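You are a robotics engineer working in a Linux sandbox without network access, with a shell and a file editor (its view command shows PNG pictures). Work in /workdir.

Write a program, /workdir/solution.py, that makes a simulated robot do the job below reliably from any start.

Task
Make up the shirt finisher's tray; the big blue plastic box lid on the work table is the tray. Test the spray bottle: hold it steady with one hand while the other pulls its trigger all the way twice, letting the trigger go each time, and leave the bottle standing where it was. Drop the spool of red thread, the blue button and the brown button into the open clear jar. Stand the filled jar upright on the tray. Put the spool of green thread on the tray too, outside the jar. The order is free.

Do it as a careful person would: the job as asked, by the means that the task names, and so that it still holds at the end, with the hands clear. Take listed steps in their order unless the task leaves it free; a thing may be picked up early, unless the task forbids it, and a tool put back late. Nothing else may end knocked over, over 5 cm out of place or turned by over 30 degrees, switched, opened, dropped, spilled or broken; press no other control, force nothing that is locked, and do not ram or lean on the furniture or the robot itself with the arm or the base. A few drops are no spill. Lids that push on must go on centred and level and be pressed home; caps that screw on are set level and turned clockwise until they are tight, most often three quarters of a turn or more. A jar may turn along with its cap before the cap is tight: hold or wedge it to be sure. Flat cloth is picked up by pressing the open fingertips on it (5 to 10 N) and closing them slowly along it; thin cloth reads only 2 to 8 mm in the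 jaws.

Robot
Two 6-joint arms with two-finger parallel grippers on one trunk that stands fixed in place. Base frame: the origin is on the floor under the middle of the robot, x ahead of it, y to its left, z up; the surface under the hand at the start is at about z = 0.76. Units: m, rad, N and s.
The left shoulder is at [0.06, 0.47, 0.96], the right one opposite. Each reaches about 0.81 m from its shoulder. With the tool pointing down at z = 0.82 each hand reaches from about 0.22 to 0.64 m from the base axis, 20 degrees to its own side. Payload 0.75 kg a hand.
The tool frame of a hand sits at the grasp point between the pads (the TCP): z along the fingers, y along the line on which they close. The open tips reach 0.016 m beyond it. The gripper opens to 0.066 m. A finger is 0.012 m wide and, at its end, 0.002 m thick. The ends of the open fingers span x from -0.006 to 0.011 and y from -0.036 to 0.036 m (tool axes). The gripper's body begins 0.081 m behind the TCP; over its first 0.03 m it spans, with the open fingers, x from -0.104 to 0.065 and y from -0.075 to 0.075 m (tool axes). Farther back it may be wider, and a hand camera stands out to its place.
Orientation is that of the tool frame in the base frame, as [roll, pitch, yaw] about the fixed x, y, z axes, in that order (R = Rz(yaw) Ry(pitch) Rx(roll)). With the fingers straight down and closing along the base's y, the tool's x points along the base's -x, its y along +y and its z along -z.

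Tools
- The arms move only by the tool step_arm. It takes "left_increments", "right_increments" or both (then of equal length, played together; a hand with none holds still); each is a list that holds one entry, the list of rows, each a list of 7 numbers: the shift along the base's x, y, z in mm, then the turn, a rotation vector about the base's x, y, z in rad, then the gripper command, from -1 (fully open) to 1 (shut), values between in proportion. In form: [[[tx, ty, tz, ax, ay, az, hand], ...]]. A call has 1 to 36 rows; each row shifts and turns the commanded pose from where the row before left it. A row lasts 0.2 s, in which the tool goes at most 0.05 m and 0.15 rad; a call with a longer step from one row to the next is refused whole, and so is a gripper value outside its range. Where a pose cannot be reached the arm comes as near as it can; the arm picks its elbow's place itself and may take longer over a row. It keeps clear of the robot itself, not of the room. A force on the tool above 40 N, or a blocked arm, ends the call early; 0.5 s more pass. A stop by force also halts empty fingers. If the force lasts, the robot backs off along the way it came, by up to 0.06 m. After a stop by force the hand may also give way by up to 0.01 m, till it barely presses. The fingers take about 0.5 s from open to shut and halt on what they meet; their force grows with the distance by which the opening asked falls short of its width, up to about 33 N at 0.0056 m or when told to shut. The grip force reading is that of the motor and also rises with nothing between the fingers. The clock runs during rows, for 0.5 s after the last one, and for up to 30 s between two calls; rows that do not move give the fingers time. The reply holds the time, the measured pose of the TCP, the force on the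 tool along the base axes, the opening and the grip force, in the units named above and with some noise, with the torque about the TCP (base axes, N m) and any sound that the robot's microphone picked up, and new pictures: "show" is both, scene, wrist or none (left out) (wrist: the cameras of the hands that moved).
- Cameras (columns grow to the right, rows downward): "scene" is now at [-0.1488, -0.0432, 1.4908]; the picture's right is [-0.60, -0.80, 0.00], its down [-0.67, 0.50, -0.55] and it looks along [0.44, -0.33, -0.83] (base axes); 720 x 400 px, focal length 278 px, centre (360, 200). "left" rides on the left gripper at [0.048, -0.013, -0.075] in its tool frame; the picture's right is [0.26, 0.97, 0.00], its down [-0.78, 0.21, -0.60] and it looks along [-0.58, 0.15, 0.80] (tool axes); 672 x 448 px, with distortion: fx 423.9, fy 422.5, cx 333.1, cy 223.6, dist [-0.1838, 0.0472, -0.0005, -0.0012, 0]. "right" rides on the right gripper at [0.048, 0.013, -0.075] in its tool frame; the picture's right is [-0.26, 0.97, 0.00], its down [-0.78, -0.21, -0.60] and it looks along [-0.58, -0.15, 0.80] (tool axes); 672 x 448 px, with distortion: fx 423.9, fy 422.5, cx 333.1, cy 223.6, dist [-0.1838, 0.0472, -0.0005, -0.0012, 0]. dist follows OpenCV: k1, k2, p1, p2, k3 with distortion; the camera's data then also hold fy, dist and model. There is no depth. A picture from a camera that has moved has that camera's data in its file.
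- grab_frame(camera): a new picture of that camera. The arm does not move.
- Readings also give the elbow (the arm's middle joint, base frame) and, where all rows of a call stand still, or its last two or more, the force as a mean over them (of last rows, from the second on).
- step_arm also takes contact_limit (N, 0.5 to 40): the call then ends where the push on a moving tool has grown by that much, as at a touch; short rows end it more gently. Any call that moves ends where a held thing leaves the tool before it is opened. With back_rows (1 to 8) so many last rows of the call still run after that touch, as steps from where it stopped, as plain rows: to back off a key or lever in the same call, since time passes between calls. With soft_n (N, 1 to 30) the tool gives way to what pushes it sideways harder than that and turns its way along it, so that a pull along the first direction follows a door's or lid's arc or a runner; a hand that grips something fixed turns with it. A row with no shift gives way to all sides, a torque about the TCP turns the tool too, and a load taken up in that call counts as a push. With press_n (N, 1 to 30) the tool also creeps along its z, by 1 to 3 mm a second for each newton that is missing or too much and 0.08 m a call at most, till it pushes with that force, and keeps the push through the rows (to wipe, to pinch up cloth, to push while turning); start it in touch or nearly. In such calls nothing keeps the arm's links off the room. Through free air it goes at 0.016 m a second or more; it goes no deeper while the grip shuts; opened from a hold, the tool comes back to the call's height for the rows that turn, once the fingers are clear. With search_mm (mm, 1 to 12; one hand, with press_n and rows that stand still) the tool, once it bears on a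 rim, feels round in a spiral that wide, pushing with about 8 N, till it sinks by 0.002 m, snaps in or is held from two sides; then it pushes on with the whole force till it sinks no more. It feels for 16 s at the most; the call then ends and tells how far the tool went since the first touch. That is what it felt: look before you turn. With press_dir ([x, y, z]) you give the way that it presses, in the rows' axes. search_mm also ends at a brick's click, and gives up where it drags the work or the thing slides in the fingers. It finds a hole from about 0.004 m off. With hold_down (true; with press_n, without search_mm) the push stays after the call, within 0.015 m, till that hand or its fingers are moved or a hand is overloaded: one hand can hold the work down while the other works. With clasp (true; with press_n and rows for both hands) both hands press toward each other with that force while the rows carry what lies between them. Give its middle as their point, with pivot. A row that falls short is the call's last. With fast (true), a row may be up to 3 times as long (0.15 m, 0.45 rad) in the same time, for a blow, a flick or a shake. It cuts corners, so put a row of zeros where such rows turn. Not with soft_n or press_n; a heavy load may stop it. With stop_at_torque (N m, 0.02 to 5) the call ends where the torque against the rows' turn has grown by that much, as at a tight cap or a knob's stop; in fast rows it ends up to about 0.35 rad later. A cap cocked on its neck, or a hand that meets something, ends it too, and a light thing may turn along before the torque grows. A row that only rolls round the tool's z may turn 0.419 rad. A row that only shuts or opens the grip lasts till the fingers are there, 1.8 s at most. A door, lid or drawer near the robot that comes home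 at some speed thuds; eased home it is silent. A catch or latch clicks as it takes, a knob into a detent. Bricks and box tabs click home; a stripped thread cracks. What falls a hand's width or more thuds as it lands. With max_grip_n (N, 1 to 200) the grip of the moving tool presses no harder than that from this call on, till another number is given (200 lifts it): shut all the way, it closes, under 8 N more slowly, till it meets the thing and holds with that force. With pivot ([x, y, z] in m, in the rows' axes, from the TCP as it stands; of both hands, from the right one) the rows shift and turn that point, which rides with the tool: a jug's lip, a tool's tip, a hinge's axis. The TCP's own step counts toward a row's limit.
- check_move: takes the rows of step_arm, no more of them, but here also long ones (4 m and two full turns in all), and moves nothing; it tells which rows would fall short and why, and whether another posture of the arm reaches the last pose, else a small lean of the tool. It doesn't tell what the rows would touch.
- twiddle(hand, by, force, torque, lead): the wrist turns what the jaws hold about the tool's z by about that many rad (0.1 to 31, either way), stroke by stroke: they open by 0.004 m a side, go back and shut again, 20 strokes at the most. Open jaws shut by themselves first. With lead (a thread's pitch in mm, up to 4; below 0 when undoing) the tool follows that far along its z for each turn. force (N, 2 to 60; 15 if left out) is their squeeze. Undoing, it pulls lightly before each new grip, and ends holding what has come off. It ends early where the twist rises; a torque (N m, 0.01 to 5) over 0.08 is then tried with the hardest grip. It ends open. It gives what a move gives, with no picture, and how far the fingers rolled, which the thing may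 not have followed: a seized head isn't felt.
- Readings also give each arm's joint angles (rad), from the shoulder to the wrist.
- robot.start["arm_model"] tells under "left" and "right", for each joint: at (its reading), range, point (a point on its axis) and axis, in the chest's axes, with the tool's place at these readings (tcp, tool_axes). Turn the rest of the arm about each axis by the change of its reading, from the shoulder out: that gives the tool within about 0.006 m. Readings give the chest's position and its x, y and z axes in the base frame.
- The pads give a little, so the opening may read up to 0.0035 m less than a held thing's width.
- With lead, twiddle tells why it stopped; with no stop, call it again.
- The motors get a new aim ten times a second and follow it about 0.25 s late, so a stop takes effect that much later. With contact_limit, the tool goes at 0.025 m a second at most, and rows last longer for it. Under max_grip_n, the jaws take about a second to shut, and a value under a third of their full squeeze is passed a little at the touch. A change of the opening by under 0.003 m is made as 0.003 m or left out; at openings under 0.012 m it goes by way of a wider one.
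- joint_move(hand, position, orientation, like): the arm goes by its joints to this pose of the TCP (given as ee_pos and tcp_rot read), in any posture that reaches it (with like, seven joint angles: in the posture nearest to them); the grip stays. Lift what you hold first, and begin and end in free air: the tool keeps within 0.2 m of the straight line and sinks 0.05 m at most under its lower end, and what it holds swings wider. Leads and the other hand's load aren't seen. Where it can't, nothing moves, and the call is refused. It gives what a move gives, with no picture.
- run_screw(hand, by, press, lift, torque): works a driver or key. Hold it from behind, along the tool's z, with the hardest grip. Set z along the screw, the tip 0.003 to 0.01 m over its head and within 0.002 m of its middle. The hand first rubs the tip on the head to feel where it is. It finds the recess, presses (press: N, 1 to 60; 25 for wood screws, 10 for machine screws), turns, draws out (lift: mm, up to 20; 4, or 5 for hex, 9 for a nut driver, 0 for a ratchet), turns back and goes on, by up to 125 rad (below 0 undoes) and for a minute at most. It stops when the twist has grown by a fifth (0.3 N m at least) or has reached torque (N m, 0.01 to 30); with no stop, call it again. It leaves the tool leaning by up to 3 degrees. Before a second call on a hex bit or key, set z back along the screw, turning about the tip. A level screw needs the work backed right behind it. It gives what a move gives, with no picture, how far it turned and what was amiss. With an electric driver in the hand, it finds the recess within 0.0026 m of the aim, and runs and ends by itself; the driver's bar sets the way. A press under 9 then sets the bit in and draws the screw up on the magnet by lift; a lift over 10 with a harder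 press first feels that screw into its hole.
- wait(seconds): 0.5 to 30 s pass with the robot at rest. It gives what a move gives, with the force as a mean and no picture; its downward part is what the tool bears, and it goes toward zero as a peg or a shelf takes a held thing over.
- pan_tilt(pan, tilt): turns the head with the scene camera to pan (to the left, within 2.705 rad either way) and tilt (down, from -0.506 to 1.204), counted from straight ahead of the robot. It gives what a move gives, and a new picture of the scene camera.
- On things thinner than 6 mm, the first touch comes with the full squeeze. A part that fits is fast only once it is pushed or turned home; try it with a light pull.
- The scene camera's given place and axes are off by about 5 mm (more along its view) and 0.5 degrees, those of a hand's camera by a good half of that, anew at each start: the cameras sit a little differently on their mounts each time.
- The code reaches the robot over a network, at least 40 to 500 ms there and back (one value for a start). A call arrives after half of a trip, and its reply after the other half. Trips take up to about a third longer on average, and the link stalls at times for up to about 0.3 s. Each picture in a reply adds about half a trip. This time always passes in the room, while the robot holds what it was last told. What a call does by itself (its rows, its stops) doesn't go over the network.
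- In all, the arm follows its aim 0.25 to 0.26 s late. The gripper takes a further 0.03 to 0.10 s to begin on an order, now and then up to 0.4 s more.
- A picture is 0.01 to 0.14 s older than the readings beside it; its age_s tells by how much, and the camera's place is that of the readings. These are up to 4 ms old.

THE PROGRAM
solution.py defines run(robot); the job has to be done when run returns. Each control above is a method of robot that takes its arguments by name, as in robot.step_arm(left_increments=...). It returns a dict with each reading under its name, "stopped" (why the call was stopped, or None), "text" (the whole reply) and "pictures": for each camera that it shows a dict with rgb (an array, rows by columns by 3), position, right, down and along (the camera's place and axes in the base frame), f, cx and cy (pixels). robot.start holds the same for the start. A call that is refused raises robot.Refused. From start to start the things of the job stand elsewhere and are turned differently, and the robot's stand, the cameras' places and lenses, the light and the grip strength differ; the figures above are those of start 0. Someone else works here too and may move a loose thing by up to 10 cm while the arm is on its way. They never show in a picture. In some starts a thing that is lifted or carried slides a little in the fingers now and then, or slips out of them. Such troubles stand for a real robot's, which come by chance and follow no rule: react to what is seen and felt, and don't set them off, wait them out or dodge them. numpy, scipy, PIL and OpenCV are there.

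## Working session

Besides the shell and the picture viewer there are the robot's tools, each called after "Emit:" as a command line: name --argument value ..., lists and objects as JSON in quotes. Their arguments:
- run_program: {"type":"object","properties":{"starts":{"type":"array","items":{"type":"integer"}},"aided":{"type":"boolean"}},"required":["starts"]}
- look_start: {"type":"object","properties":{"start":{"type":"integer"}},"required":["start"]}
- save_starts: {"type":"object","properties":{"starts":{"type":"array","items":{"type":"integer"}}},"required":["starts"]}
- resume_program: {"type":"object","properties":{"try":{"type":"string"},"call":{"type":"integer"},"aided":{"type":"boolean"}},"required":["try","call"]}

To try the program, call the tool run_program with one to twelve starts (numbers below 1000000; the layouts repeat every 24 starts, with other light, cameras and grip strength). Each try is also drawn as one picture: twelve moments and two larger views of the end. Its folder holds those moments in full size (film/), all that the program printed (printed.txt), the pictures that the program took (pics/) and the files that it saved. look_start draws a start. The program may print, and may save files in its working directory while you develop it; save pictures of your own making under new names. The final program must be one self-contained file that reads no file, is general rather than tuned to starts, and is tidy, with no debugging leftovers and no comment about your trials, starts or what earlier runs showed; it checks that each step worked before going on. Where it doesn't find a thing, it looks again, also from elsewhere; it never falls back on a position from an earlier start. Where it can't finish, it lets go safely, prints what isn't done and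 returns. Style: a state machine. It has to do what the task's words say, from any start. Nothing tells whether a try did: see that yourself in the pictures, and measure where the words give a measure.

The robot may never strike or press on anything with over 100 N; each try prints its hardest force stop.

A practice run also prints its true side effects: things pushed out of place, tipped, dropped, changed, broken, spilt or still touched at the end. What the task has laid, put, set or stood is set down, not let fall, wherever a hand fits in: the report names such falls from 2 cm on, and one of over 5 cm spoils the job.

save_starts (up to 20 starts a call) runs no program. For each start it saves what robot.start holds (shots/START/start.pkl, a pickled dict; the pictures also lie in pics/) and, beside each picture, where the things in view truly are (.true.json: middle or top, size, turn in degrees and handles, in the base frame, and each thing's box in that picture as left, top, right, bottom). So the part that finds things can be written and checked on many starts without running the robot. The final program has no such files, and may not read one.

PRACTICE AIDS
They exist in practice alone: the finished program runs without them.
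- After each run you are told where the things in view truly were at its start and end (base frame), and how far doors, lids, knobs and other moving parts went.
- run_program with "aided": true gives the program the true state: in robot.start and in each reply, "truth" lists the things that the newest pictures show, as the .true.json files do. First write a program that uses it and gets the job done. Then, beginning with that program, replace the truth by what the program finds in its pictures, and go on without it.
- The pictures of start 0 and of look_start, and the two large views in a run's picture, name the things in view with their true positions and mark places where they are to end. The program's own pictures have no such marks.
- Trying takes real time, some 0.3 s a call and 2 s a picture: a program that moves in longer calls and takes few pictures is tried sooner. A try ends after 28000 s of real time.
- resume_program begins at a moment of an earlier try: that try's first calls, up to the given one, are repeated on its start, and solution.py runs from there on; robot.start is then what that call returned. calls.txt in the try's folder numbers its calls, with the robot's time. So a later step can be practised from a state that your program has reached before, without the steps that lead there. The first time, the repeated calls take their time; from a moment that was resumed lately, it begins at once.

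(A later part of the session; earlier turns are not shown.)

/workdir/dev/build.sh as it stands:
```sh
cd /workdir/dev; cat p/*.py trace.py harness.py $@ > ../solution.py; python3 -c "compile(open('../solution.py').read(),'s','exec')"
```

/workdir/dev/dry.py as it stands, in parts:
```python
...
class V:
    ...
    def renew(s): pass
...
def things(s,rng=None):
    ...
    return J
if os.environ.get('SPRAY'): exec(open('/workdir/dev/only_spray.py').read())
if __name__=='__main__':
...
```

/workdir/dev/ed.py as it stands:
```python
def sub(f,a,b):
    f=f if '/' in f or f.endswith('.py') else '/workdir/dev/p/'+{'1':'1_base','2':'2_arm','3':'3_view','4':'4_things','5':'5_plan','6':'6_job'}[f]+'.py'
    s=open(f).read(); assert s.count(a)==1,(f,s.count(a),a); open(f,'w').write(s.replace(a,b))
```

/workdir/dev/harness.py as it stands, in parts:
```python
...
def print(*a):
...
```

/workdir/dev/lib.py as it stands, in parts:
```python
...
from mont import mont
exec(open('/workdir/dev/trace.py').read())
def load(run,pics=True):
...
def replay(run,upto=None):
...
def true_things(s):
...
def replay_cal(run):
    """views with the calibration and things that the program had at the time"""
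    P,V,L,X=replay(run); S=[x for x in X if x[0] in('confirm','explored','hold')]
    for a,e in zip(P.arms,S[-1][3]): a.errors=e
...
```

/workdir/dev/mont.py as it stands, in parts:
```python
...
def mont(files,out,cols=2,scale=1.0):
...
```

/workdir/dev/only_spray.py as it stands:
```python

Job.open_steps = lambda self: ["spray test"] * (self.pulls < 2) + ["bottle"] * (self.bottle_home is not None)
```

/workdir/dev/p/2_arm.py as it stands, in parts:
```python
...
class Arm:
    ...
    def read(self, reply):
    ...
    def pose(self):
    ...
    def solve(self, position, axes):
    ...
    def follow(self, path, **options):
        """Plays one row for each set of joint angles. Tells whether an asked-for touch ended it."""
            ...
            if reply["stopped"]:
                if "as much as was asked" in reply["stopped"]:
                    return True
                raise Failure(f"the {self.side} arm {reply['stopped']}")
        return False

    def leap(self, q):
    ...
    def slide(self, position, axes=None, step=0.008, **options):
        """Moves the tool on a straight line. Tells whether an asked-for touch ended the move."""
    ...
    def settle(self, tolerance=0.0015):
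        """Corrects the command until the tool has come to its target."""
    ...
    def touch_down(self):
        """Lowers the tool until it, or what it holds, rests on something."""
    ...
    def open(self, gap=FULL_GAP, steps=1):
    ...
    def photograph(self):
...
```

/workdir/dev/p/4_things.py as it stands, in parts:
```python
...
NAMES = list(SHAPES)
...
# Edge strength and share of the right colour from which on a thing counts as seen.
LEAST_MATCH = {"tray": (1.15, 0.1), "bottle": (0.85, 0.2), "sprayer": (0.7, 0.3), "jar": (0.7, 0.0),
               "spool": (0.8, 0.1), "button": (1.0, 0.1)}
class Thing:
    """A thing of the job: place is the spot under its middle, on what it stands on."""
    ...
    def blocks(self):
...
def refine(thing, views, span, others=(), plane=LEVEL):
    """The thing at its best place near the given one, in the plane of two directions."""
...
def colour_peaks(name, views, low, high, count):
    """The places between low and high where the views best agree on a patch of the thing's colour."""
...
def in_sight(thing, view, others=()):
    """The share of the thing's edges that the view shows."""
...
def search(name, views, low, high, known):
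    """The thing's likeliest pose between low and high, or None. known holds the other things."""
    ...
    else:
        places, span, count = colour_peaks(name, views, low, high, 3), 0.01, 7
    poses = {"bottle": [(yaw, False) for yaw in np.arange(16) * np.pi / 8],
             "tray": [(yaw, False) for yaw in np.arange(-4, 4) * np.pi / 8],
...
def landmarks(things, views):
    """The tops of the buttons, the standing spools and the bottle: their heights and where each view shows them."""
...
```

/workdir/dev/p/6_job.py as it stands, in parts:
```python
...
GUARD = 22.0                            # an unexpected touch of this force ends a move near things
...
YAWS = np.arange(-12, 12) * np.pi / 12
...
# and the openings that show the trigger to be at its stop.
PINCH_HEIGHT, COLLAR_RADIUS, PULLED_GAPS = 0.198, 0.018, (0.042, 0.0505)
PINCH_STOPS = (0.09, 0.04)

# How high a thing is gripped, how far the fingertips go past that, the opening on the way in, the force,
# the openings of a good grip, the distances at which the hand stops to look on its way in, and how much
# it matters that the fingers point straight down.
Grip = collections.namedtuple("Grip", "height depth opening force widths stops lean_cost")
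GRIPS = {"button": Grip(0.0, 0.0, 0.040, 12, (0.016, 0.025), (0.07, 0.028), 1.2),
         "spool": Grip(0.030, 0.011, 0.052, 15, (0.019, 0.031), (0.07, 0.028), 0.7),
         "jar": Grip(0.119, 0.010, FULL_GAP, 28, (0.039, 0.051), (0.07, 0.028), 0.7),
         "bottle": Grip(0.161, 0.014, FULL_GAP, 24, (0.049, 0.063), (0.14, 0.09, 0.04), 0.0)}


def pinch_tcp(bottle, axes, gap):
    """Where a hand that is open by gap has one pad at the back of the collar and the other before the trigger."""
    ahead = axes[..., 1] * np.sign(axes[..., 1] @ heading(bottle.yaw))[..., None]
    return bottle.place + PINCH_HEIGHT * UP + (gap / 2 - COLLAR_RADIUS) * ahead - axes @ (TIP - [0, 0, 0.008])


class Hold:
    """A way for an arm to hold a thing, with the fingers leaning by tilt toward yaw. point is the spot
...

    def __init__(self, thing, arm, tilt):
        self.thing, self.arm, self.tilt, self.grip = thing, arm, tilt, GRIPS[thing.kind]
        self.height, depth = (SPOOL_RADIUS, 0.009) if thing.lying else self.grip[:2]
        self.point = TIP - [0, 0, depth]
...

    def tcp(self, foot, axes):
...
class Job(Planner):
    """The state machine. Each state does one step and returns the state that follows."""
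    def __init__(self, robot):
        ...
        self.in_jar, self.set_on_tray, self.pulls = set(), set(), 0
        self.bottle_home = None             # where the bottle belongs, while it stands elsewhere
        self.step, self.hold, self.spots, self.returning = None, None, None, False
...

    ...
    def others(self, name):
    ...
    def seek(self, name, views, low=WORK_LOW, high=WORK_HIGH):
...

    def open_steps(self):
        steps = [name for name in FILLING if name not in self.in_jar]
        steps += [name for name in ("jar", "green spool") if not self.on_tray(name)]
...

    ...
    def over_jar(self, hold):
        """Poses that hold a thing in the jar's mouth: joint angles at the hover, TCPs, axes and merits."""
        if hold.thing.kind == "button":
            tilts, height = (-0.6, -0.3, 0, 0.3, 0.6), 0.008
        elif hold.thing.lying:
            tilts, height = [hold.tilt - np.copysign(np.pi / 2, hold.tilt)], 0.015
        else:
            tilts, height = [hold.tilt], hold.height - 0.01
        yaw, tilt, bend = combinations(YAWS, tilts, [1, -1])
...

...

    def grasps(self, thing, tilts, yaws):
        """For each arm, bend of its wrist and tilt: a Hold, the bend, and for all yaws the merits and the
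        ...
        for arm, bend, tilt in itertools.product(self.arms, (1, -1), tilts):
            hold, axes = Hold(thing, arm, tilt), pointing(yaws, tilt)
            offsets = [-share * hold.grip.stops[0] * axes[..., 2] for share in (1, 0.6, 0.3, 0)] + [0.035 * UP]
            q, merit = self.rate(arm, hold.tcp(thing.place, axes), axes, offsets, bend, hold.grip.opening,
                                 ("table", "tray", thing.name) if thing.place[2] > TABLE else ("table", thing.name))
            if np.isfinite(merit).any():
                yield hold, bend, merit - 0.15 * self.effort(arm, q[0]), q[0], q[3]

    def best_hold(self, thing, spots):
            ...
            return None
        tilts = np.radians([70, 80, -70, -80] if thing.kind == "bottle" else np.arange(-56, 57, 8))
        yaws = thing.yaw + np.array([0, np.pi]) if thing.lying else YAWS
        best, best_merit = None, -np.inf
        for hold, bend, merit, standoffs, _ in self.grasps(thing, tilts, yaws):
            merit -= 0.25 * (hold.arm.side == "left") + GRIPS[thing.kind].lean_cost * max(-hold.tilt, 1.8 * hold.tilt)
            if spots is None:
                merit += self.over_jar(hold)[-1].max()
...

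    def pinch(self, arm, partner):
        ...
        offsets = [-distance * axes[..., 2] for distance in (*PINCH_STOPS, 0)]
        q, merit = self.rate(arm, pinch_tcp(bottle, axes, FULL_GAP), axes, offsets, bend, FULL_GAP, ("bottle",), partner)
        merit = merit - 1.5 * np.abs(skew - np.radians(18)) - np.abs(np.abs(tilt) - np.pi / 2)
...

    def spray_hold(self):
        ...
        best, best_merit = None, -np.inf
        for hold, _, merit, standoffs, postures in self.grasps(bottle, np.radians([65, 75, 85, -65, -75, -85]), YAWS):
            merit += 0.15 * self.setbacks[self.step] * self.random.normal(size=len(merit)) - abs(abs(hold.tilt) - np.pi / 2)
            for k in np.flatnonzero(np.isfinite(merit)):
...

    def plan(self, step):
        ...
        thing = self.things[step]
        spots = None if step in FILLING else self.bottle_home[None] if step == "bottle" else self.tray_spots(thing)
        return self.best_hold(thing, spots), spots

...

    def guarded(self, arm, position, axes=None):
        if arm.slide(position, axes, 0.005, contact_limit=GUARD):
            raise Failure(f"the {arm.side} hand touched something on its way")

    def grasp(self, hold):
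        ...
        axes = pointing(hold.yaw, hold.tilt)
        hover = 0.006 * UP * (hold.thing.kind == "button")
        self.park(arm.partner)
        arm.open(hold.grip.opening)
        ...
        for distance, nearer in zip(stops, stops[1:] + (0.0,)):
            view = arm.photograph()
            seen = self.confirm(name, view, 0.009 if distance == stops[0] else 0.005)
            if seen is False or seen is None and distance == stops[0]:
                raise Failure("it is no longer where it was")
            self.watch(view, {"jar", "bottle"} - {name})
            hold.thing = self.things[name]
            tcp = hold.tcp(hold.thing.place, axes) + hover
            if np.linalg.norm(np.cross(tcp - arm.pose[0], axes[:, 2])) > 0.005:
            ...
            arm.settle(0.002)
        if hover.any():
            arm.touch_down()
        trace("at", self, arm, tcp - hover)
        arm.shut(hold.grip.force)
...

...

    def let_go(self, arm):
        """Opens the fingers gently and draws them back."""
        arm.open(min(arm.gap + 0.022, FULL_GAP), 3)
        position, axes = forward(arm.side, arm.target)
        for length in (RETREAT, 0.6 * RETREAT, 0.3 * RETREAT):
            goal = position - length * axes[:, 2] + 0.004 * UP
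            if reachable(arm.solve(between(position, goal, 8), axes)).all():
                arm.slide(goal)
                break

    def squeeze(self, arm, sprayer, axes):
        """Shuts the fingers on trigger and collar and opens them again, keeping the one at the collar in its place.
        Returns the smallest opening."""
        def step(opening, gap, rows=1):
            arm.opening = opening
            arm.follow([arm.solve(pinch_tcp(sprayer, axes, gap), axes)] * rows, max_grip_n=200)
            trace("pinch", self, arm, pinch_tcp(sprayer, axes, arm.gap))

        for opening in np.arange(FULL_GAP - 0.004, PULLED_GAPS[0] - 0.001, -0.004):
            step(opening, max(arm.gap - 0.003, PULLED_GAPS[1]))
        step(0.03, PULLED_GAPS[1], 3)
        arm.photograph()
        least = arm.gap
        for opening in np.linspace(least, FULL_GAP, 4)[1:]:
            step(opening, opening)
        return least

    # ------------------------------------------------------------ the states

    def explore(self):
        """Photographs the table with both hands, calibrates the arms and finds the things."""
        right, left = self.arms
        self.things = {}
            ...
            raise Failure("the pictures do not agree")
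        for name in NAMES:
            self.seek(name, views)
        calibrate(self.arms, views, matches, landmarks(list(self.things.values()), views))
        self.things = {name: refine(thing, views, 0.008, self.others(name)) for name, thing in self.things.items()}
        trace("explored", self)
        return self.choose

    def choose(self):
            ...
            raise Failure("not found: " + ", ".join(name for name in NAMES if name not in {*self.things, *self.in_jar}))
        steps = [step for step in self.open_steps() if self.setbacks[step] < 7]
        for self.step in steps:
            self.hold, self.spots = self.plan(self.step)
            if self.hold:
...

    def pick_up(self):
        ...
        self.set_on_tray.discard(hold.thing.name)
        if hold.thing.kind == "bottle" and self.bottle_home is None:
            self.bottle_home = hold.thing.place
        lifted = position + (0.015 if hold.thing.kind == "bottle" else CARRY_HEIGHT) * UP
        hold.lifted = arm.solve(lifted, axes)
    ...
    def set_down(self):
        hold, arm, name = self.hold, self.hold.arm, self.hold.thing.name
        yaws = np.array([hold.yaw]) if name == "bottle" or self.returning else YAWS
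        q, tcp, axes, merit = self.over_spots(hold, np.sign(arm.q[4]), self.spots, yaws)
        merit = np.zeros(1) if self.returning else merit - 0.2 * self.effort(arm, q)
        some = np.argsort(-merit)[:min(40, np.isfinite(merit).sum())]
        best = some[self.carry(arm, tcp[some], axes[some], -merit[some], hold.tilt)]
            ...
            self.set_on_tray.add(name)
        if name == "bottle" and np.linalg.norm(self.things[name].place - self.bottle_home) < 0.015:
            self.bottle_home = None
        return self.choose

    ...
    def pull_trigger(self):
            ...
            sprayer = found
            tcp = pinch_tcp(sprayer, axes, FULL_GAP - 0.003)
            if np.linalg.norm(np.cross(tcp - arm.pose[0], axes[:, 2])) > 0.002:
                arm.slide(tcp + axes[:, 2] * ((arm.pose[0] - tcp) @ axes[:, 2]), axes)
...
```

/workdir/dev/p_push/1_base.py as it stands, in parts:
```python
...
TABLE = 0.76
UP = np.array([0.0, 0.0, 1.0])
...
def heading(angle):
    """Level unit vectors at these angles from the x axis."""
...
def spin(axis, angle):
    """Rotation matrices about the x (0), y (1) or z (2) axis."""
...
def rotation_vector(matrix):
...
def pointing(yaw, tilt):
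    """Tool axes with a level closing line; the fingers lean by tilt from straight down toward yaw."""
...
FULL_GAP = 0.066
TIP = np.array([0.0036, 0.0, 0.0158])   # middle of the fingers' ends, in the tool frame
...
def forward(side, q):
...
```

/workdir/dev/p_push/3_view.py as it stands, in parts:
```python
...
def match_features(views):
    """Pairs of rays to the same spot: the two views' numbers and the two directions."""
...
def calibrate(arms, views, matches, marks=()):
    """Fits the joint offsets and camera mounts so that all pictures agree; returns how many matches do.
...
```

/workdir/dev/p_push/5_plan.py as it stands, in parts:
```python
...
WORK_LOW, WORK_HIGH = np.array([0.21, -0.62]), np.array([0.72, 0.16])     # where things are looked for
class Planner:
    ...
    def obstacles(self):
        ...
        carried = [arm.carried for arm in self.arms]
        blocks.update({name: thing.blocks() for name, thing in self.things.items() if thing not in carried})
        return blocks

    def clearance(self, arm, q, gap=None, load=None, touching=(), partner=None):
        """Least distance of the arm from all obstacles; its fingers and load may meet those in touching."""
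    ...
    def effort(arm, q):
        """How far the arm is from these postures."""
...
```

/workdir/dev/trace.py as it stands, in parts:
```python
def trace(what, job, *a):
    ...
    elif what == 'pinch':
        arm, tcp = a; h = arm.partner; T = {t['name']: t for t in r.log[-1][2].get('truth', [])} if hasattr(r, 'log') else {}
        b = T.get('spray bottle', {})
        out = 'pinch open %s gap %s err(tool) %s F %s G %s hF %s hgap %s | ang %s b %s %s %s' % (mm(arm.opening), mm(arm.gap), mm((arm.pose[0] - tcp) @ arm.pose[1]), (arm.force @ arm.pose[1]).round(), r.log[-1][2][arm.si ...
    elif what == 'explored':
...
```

View /workdir/dev/m.png

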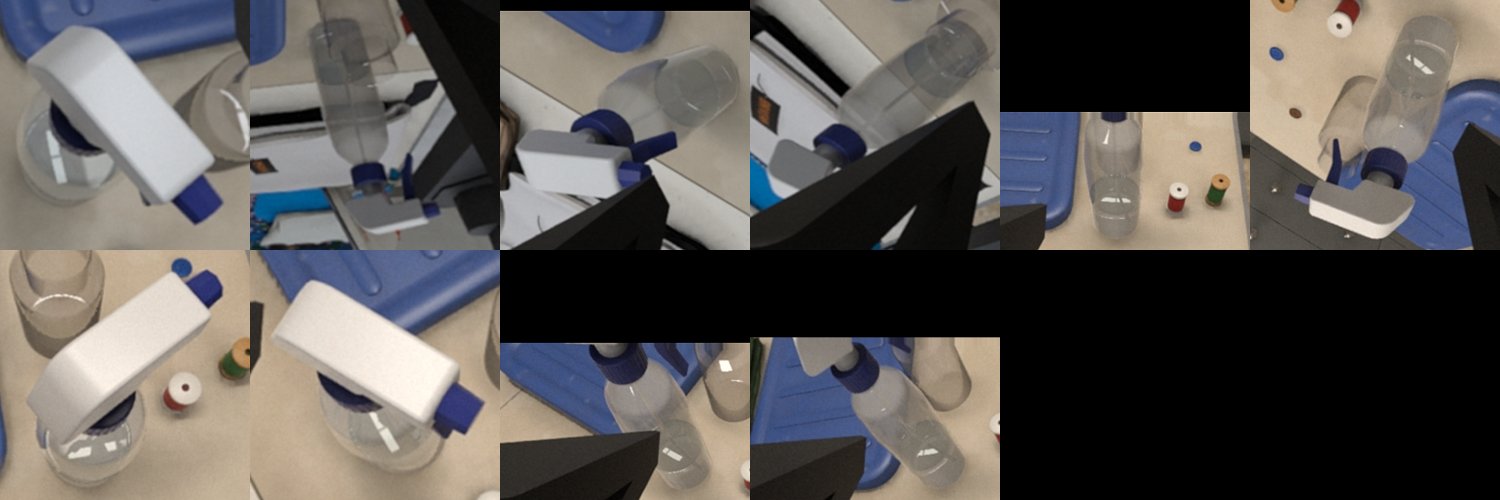

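```bash
cd /workdir; cat > dev/t30.py <<'E'
import sys; sys.path.insert(0,'/workdir/dev')
from lib import *
run='013_start4'; P,V,L,X=replay(run,102); b=true_things(4)['bottle']
A=[v for v in V if v.i<=50]; m=match_features(A); print(calibrate(P.arms,A,m))
f=refine(b,A,.01); print('first cal',f.place,f.edge,f.colour,f.shown, search('bottle',A,WORK_LOW,WORK_HIGH,{}))
E=[x for x in X if x[0]=='explored'][0]
for a,e in zip(P.arms,E[3]): a.errors=e
for v in V: v.renew()
for lo,hi in ((50,74),(74,101)):
    W=[v for v in V if lo<v.i<=hi]; f=refine(b,W,.01)
    print([v.i for v in W],f.place,f.edge,f.colour,f.shown,[round(in_sight(f,v),2) for v in W],colour_peaks('bottle',W,WORK_LOW,WORK_HIGH,3))
mont([v.rgb[...,::-1] for v in V if 50<v.i<=74],'/workdir/dev/m.png',4,.5)
E
python3 dev/t30.py
```

```text
578
first cal [ 0.4108 -0.0655  0.76  ] 0.8479517385902878 0.4265572335399536 8.558528545473232 None
[53, 55, 58, 62, 64, 66, 69, 74] [ 0.4128 -0.0595  0.76  ] 1.1670072168176706 0.5199640469673352 2.313031872720755 [np.float64(0.03), np.float64(0.18), np.float64(0.0), np.float64(0.63), np.float64(0.48), np.float64(1.0), np.float64(0.0), np.float64(0.0)] [array([0.3205, 0.0217, 0.76  ]), array([ 0.414 , -0.0803,  0.76  ]), array([ 0.3715, -0.0845,  0.76  ])]
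[79, 81, 84, 87, 92, 94, 98, 101] [ 0.4117 -0.0595  0.76  ] 1.0925792459655437 0.5853260295597587 3.1823369335860736 [np.float64(0.07), np.float64(0.0), np.float64(0.09), np.float64(0.45), np.float64(0.76), np.float64(0.0), np.float64(0.82), np.float64(1.0)] [array([ 0.4055, -0.0633,  0.76  ]), array([0.4225, 0.043 , 0.76  ]), array([ 0.329 , -0.3778,  0.76  ])]
```

View /workdir/dev/m.png

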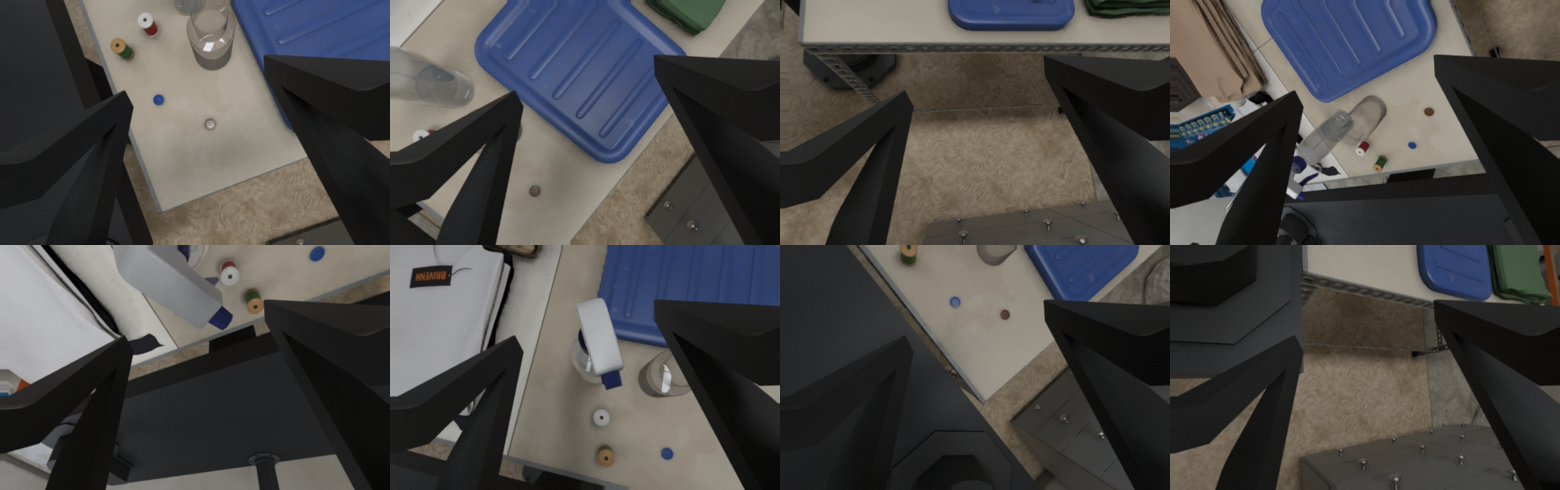

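```bash
cd /workdir/dev; python3 - <<'E'
from ed import sub
# search
sub('4','''    else:
        places, span, count = colour_peaks(name, views, low, high, 3), 0.01, 7''','''    elif name == "bottle":
        places, span, count = colour_peaks(name, views, low, high, 4), 0.025, 13
    else:
        places, span, count = colour_peaks(name, views, low, high, 3), 0.01, 7''')
sub('4','"bottle": (0.85, 0.2)','"bottle": (0.78, 0.2)')
sub('6','''        for name in NAMES:
            self.seek(name, views)
        calibrate(self.arms, views, matches, landmarks(list(self.things.values()), views))
        self.things = {name: refine(thing, views, 0.008, self.others(name)) for name, thing in self.things.items()}
''','''        while sum(self.seek(name, views) for name in NAMES if name not in self.things):
            calibrate(self.arms, views, matches, landmarks(list(self.things.values()), views))
            self.things = {name: refine(thing, views, 0.008, self.others(name)) for name, thing in self.things.items()}
''')
# the stop for a lost hold
sub('2','''                if "as much as was asked" in reply["stopped"]:
                    return True
''','''                if "as much as was asked" in reply["stopped"]:
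                    return True
                if "is now the measured one" in reply["stopped"]:
                    self.sent = forward(self.side, self.reading)
''')
sub('5','''        blocks.update({name: thing.blocks() for name, thing in self.things.items() if thing not in carried})
''','''        blocks.update({name: thing.blocks() for name, thing in self.things.items() if thing not in carried})
        if "bottle" in blocks:
            blocks["trigger"] = [blocks["bottle"].pop()]
''')
sub('6','''# How high a thing is gripped, how far the fingertips go past that, the opening on the way in, the force,
# the openings of a good grip, the distances at which the hand stops to look on its way in, and how much
# it matters that the fingers point straight down.
Grip = collections.namedtuple("Grip", "height depth opening force widths stops lean_cost")
GRIPS = {"button": Grip(0.0, 0.0, 0.040, 12, (0.016, 0.025), (0.07, 0.028), 1.2),
         "spool": Grip(0.030, 0.011, 0.052, 15, (0.019, 0.031), (0.07, 0.028), 0.7),
         "jar": Grip(0.119, 0.010, FULL_GAP, 28, (0.039, 0.051), (0.07, 0.028), 0.7),
         "bottle": Grip(0.161, 0.014, FULL_GAP, 24, (0.049, 0.063), (0.14, 0.09, 0.04), 0.0)}
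''','''# How high a thing is gripped, how far the fingertips go past that, the opening on the way in, the force,
# the openings of a good grip, the distances at which the hand stops to look on its way in, how much higher
# it comes in, and how much it matters that the fingers point straight down.
Grip = collections.namedtuple("Grip", "height depth opening force widths stops hover lean_cost")
GRIPS = {"button": Grip(0.0, 0.0, 0.040, 12, (0.016, 0.025), (0.07, 0.028), 0.006, 1.2),
         "spool": Grip(0.030, 0.011, 0.052, 15, (0.019, 0.031), (0.07, 0.028), 0.0, 0.7),
         "jar": Grip(0.119, 0.010, FULL_GAP, 28, (0.039, 0.051), (0.07, 0.028), 0.0, 0.7),
         "bottle": Grip(0.197, 0.010, 0.060, 30, (0.029, 0.040), (0.11, 0.06), 0.0, 0.7)}
SHOULDER_GRIP = Grip(0.161, 0.011, FULL_GAP, 26, (0.049, 0.063), (0.12, 0.05), 0.013, 0.0)
''')
sub('6','''    def __init__(self, thing, arm, tilt):
        self.thing, self.arm, self.tilt, self.grip = thing, arm, tilt, GRIPS[thing.kind]
''','''    def __init__(self, thing, grip, arm, tilt):
        self.thing, self.grip, self.arm, self.tilt = thing, grip, arm, tilt
''')
sub('6','def grasps(self, thing, tilts, yaws):','def grasps(self, thing, grip, tilts, yaws):')
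sub('6','''            hold, axes = Hold(thing, arm, tilt), pointing(yaws, tilt)
            offsets = [-share * hold.grip.stops[0] * axes[..., 2] for share in (1, 0.6, 0.3, 0)] + [0.035 * UP]
            q, merit = self.rate(arm, hold.tcp(thing.place, axes), axes, offsets, bend, hold.grip.opening,
                                 ("table", "tray", thing.name) if thing.place[2] > TABLE else ("table", thing.name))
            if np.isfinite(merit).any():
                yield hold, bend, merit - 0.15 * self.effort(arm, q[0]), q[0], q[3]
''','''            hold, axes = Hold(thing, grip, arm, tilt), pointing(yaws, tilt)
            offsets = [grip.hover * UP - share * grip.stops[0] * axes[..., 2] for share in (1, 0.6, 0.3, 0)]
            offsets += [0 * UP] + [0.035 * UP] * (grip is not SHOULDER_GRIP)
            touching = ["table", thing.name] + ["tray"] * (thing.place[2] > TABLE)
            q, merit = self.rate(arm, hold.tcp(thing.place, axes), axes, offsets, bend, grip.opening, touching)
            if np.isfinite(merit).any():
                yield hold, bend, merit - 0.15 * self.effort(arm, q[0]), q[0], q[4]
''')
sub('6','''        tilts = np.radians([70, 80, -70, -80] if thing.kind == "bottle" else np.arange(-56, 57, 8))
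        yaws = thing.yaw + np.array([0, np.pi]) if thing.lying else YAWS
        best, best_merit = None, -np.inf
        for hold, bend, merit, standoffs, _ in self.grasps(thing, tilts, yaws):
            merit -= 0.25 * (hold.arm.side == "left") + GRIPS[thing.kind].lean_cost * max(-hold.tilt, 1.8 * hold.tilt)
''','''        yaws = thing.yaw + np.array([0, np.pi]) if thing.lying or thing.kind == "bottle" else YAWS
        best, best_merit = None, -np.inf
        for hold, bend, merit, standoffs, _ in self.grasps(thing, GRIPS[thing.kind], np.radians(np.arange(-56, 57, 8)), yaws):
            merit -= 0.25 * (hold.arm.side == "left") + hold.grip.lean_cost * max(-hold.tilt, 1.8 * hold.tilt)
''')
sub('6','self.grasps(bottle, np.radians([65, 75, 85, -65, -75, -85]), YAWS):','self.grasps(bottle, SHOULDER_GRIP, np.radians([65, 75, 85]), YAWS):')
sub('6','''            merit += 0.15 * self.setbacks[self.step] * self.random.normal(size=len(merit)) - abs(abs(hold.tilt) - np.pi / 2)''','''            merit += 0.15 * self.setbacks[self.step] * self.random.normal(size=len(merit)) + hold.tilt - np.pi / 2''')
sub('6','''        q, merit = self.rate(arm, pinch_tcp(bottle, axes, FULL_GAP), axes, offsets, bend, FULL_GAP, ("bottle",), partner)''','''        q, merit = self.rate(arm, *pinch_pose(bottle, axes, FULL_GAP), offsets, bend, FULL_GAP, ("bottle", "trigger"), partner)''')
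sub('6','''def pinch_tcp(bottle, axes, gap):
    """Where a hand that is open by gap has one pad at the back of the collar and the other before the trigger."""
    ahead = axes[..., 1] * np.sign(axes[..., 1] @ heading(bottle.yaw))[..., None]
    return bottle.place + PINCH_HEIGHT * UP + (gap / 2 - COLLAR_RADIUS) * ahead - axes @ (TIP - [0, 0, 0.008])
''','''def pinch_pose(bottle, axes, gap, roll=0.0):
    """The pose in which a hand that is open by gap has one pad at the back of the collar and the other before
    the trigger. The hand is rolled from the level axes so that the pad at the trigger is the lower one."""
    front = np.sign(axes[..., 1] @ heading(bottle.yaw))[..., None]
    back = bottle.place + PINCH_HEIGHT * UP - COLLAR_RADIUS * front * axes[..., 1]
    axes = axes @ spin(2, roll * front[..., 0] * np.sign(axes[..., 2, 0]))
    return back + gap / 2 * front * axes[..., 1] - axes @ (TIP - [0, 0, 0.008]), axes
''')
sub('6','PINCH_HEIGHT, COLLAR_RADIUS, PULLED_GAPS = 0.198, 0.018, (0.042, 0.0505)','PINCH_HEIGHT, PINCH_ROLL, COLLAR_RADIUS, PULLED_GAPS = 0.201, 0.24, 0.018, (0.042, 0.053)')
sub('6','''    def guarded(self, arm, position, axes=None):
        if arm.slide(position, axes, 0.005, contact_limit=GUARD):
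''','''    def guarded(self, arm, position, axes):
        """A slow straight move. On the way down it ends at a touch; sideways the joints' friction would feign one."""
        if arm.slide(position, axes, 0.005, **({"contact_limit": GUARD} if axes[2, 2] < -0.5 else {})):
''')
sub('6','''        hover = 0.006 * UP * (hold.thing.kind == "button")
''','''        hover = hold.grip.hover * UP
''')
sub('6','''        if hover.any():
            arm.touch_down()
''','''        if hold.thing.kind == "button":
            arm.touch_down()
        elif hover.any():
            arm.slide(tcp - hover, axes, 0.004)
            arm.settle()
''')
sub('6','''    def let_go(self, arm):
        """Opens the fingers gently and draws them back."""
        arm.open(min(arm.gap + 0.022, FULL_GAP), 3)
        position, axes = forward(arm.side, arm.target)
''','''    def let_go(self, arm):
        """Opens the fingers gently and draws them back; from the bottle's shoulder they rise first."""
        arm.open(min(arm.gap + 0.022, FULL_GAP), 3)
        if self.hold and self.hold.arm is arm and self.hold.grip is SHOULDER_GRIP:
            arm.slide(self.hold.tcp(self.hold.thing.place, arm.pose[1]) * UP + arm.pose[0] * (1 - UP) + SHOULDER_GRIP.hover * UP, step=0.004)
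            arm.settle()
        position, axes = forward(arm.side, arm.target)
''')
s=open('p/6_job.py').read()
a=s.index('    def squeeze('); b=s.index('    # ------------------------------------------------------------ the states')
s=s[:a]+'''    def squeeze(self, arm, sprayer, axes):
        """Shuts the fingers on trigger and collar and opens them again, keeping the one at the collar in its place.
        Returns the smallest opening."""
        def step(opening, gap, rows=1):
            arm.opening = opening
            with contextlib.suppress(Failure):      # a trigger that gives way is taken for a lost hold
                arm.follow([arm.solve(*pinch_pose(sprayer, axes, gap, PINCH_ROLL))] * rows, max_grip_n=200)
            trace("pinch", self, arm, pinch_pose(sprayer, axes, arm.gap, PINCH_ROLL))

        with contextlib.suppress(Failure):
            arm.slide(*pinch_pose(sprayer, axes, FULL_GAP, PINCH_ROLL), 0.003)
        step(FULL_GAP, FULL_GAP)
        for opening in np.arange(FULL_GAP - 0.005, PULLED_GAPS[0] - 0.002, -0.005):
            step(opening, max(arm.gap - 0.004, PULLED_GAPS[1]))
        step(0.03, PULLED_GAPS[1], 3)
        arm.photograph()
        least = arm.gap
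        for opening in np.linspace(least, FULL_GAP, 4)[1:]:
            step(opening, opening)
        return least

'''+s[b:]
s=s.replace('''            tcp = pinch_tcp(sprayer, axes, FULL_GAP - 0.003)
''','''            tcp = pinch_pose(sprayer, axes, FULL_GAP - 0.003)[0]
''')
s=s.replace('''        arm.photograph()
        arm.slide(standoff, axes)
''','''        arm.slide(tcp, axes, 0.003)
        arm.settle()
        trace("pinch", self, arm, (tcp, axes))
        arm.slide(standoff, axes)
        trace("pinch", self, arm, (standoff, axes))
''')
open('p/6_job.py','w').write(s)
s=open('trace.py').read()
s=s.replace("arm, tcp = a; h = arm.partner; T","arm, (tcp, ax) = a; h = arm.partner; T").replace("err(tool) %s F","err %s rot %s F").replace("mm((arm.pose[0] - tcp) @ arm.pose[1]), ","mm((arm.pose[0] - tcp) @ arm.pose[1]), np.degrees(rotation_vector(ax.T @ arm.pose[1])).round(), ").replace("hF %s hgap %s |","|").replace("h.force.round(), mm(h.gap), ","")
open('trace.py','w').write(s)
open('variants.py','w').write('''
Job.open_steps = lambda self: ["spray test"] * (self.pulls < 2 and self.setbacks["spray test"] < 2) + ["bottle"] * (self.bottle_home is not None)
_pull = Job.pull_trigger
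VARIANTS = [(0.201, 0.24), (0.201, 0.14), (0.201, 0.32), (0.196, 0.14), (0.196, 0.24), (0.201, 0.24)]
PULLED_GAPS = (0.042, 0.053)
def _variant(self):
    global PINCH_HEIGHT, PINCH_ROLL
    PINCH_HEIGHT, PINCH_ROLL = VARIANTS.pop(0); self.pulls = 0
    note(0, f'VARIANT {PINCH_HEIGHT} {PINCH_ROLL}')
    try: _pull(self)
    except Failure as f:
        print(f)
        if 'its stop' not in str(f): raise
    self.pulls = 0 if VARIANTS else 2
    return self.pull_trigger if VARIANTS else self.leave_bottle
Job.pull_trigger = _variant
''')
E
python3 - <<'E'
import sys; sys.path.insert(0,'/workdir/dev')
from lib import *
b=Thing('bottle',[.4,0,.76],np.radians(208))
for y,t in ((98,80),(-42,80),(278,-80),(138,-80)):
    ax=pointing(np.radians(y),np.radians(t)); p,a=pinch_pose(b,ax,.066,.24); f=np.sign(a[:,1]@heading(b.yaw))
    print([((p+a@(TIP-[0,0,.008])+s*f*.033*a[:,1]-b.place)@spin(2,b.yaw)).round(4) for s in (-1,1)])
E
export OMP_NUM_THREADS=1; SPRAY=1 python3 dry.py - 0 1 2 4 11 19 | cut -c1-330
```

```text
[array([-0.0169,  0.0062,  0.201 ]), array([ 0.0443, -0.0132,  0.1855])]
[array([-0.0169, -0.0062,  0.201 ]), array([0.0443, 0.0132, 0.1855])]
[array([-0.0169,  0.0062,  0.201 ]), array([ 0.0443, -0.0132,  0.1855])]
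[array([-0.0169, -0.0062,  0.201 ]), array([0.0443, 0.0132, 0.1855])]
place[2] > TABLE)
                                       ~~~~~~~~~^~~~~~~~~~~~~~~~~~~~~~~~~~
TypeError: can't multiply sequence by non-int of type 'numpy.bool'
```

```bash
cd /workdir/dev; python3 - <<'E'
from ed import sub
sub('6','''            touching = ["table", thing.name] + ["tray"] * (thing.place[2] > TABLE)
''','''            touching = ("table", "tray", thing.name) if thing.place[2] > TABLE else ("table", thing.name)
''')
E
export OMP_NUM_THREADS=1; SPRAY=1 python3 dry.py - 0 1 2 4 5 10 11 19 22 23| cut -c1-330
```

```text
0 None  bot:l-105/85 [pinch r 98 el0 cam-1 [ 0.2  0.5  2.  -1.6 -1.6  0.7]] <The job is done.> top [0, 0] [-0.26 -0.04] [-0.26  0.16] t105 cpu0
1 None  bot:l-120/85 [pinch r 98 el-10 cam-1 [ 0.3  0.4  1.9 -1.6 -1.3  0.9]] <The job is done.> top [0, 0] [-0.21 -0.1 ] [-0.36  0.02] t107 cpu0
2 None  bot:l-120/85 [pinch r 98 el-10 cam-1 [ 0.3  0.4  1.9 -1.6 -1.3  0.9]] <The job is done.> top [0, 0] [-0.22 -0.06] [-0.31  0.1 ] t104 cpu0
4 None  bot:l-120/75 [pinch r 98 el-10 cam-1 [ 0.3  0.4  1.9 -1.6 -1.3  0.9]] <The job is done.> top [0, 0] [-0.21  0.04] [-0.3   0.12] t111 cpu0
5 None  bot:l-105/85 [pinch r 98 el-10 cam-1 [ 0.2  0.4  2.   1.5  1.4 -2.3]] <The job is done.> top [0, 0] [-0.21 -0.04] [-0.22  0.15] t112 cpu0
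10 None  bot:l-105/85 [pinch r 98 el0 cam-1 [ 0.2  0.5  2.  -1.6 -1.6  0.7]] <The job is done.> top [0, 0] [-0.27 -0.05] [-0.27  0.16] t104 cpu0
11 None  bot:l-90/75 [pinch r 98 el-10 cam-1 [ 0.2  0.5  1.7  1.4  1.5 -2.2]] <The job is done.> top [0, 0] [-0.21 -0.06] [-0.27  0.16] t109 cpu0
19 None  NONE bot:l--90/75 bot:l-105/75 bot:l--105/75 bot:l-120/75 bot:r28/-8 bot:l-90/75 [pinch r 98 el-0 cam-1 [-0.   0.4  2.2 -1.7 -1.7  0.6]] bot:r28/-8 <The job is done.> top [0, 0] [-0.21 -0.12] [-0.28  0.03] t184 cpu1
22 None  bot:l-105/85 [pinch r 98 el-10 cam-1 [ 0.2  0.4  2.   1.5  1.4 -2.3]] <The job is done.> top [0, 0] [-0.24 -0.06] [-0.34  0.12] t100 cpu0
23 None  bot:l-105/85 [pinch r 98 el-10 cam-1 [ 0.2  0.4  2.   1.5  1.4 -2.3]] <The job is done.> top [0, 0] [-0.22 -0.09] [-0.34  0.17] t99 cpu0
```

```bash
cd /workdir/dev; python3 - <<'E'
from ed import sub
sub('6','self.bottle_home = None             # where the bottle belongs, while it stands elsewhere','self.bottle_home = None             # how the bottle stood before a hand first took it')
sub('6','''    def open_steps(self):
''','''    def bottle_astray(self):
        home, bottle = self.bottle_home, self.things.get("bottle")
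        return bool(home) and (not bottle or np.linalg.norm(bottle.place - home.place) > 0.016
                               or np.cos(bottle.yaw - home.yaw) < np.cos(0.28))

    def open_steps(self):
''')
sub('6','["bottle"] * (self.bottle_home is not None)','["bottle"] * self.bottle_astray()')
sub('6','self.bottle_home[None] if step == "bottle"','self.bottle_home.place[None] if step == "bottle"')
sub('6','''        steps = [step for step in self.open_steps() if self.setbacks[step] < 7]
''','''        steps = [step for step in self.open_steps() if self.setbacks[step] < 7]
        steps = [step for step in steps if step != "bottle"] or steps
''')
sub('6','''        if hold.thing.kind == "bottle" and self.bottle_home is None:
            self.bottle_home = hold.thing.place
''','')
sub('6','''            hold.thing = self.things[name]
''','''            hold.thing = self.things[name]
''')
sub('6','''        if hold.thing.kind == "button":
            arm.touch_down()
''','''        if name == "bottle":
            self.bottle_home = self.bottle_home or hold.thing
        if hold.thing.kind == "button":
            arm.touch_down()
''')
sub('6','''        yaws = np.array([hold.yaw]) if name == "bottle" or self.returning else YAWS
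''','''        yaws = np.array([hold.yaw]) if name == "bottle" or self.returning else YAWS
        if name == "bottle":
            yaws += self.bottle_home.yaw - hold.thing.yaw
''')
sub('6','''        if name == "bottle" and np.linalg.norm(self.things[name].place - self.bottle_home) < 0.015:
            self.bottle_home = None
''','')
for f in ('only_spray.py','variants.py'):
    s=open(f).read().replace('(self.bottle_home is not None)','self.bottle_astray()'); open(f,'w').write(s)
E
export OMP_NUM_THREADS=1; SPRAY=1 python3 dry.py - 19 | cut -c1-330; cd ..; sh dev/build.sh variants.py
```

```text
 < 7]
                              ~~~~~~~~~~~~~~~^^
  File "<string>", line 2, in <lambda>
TypeError: can't multiply sequence by non-int of type 'numpy.bool'
```

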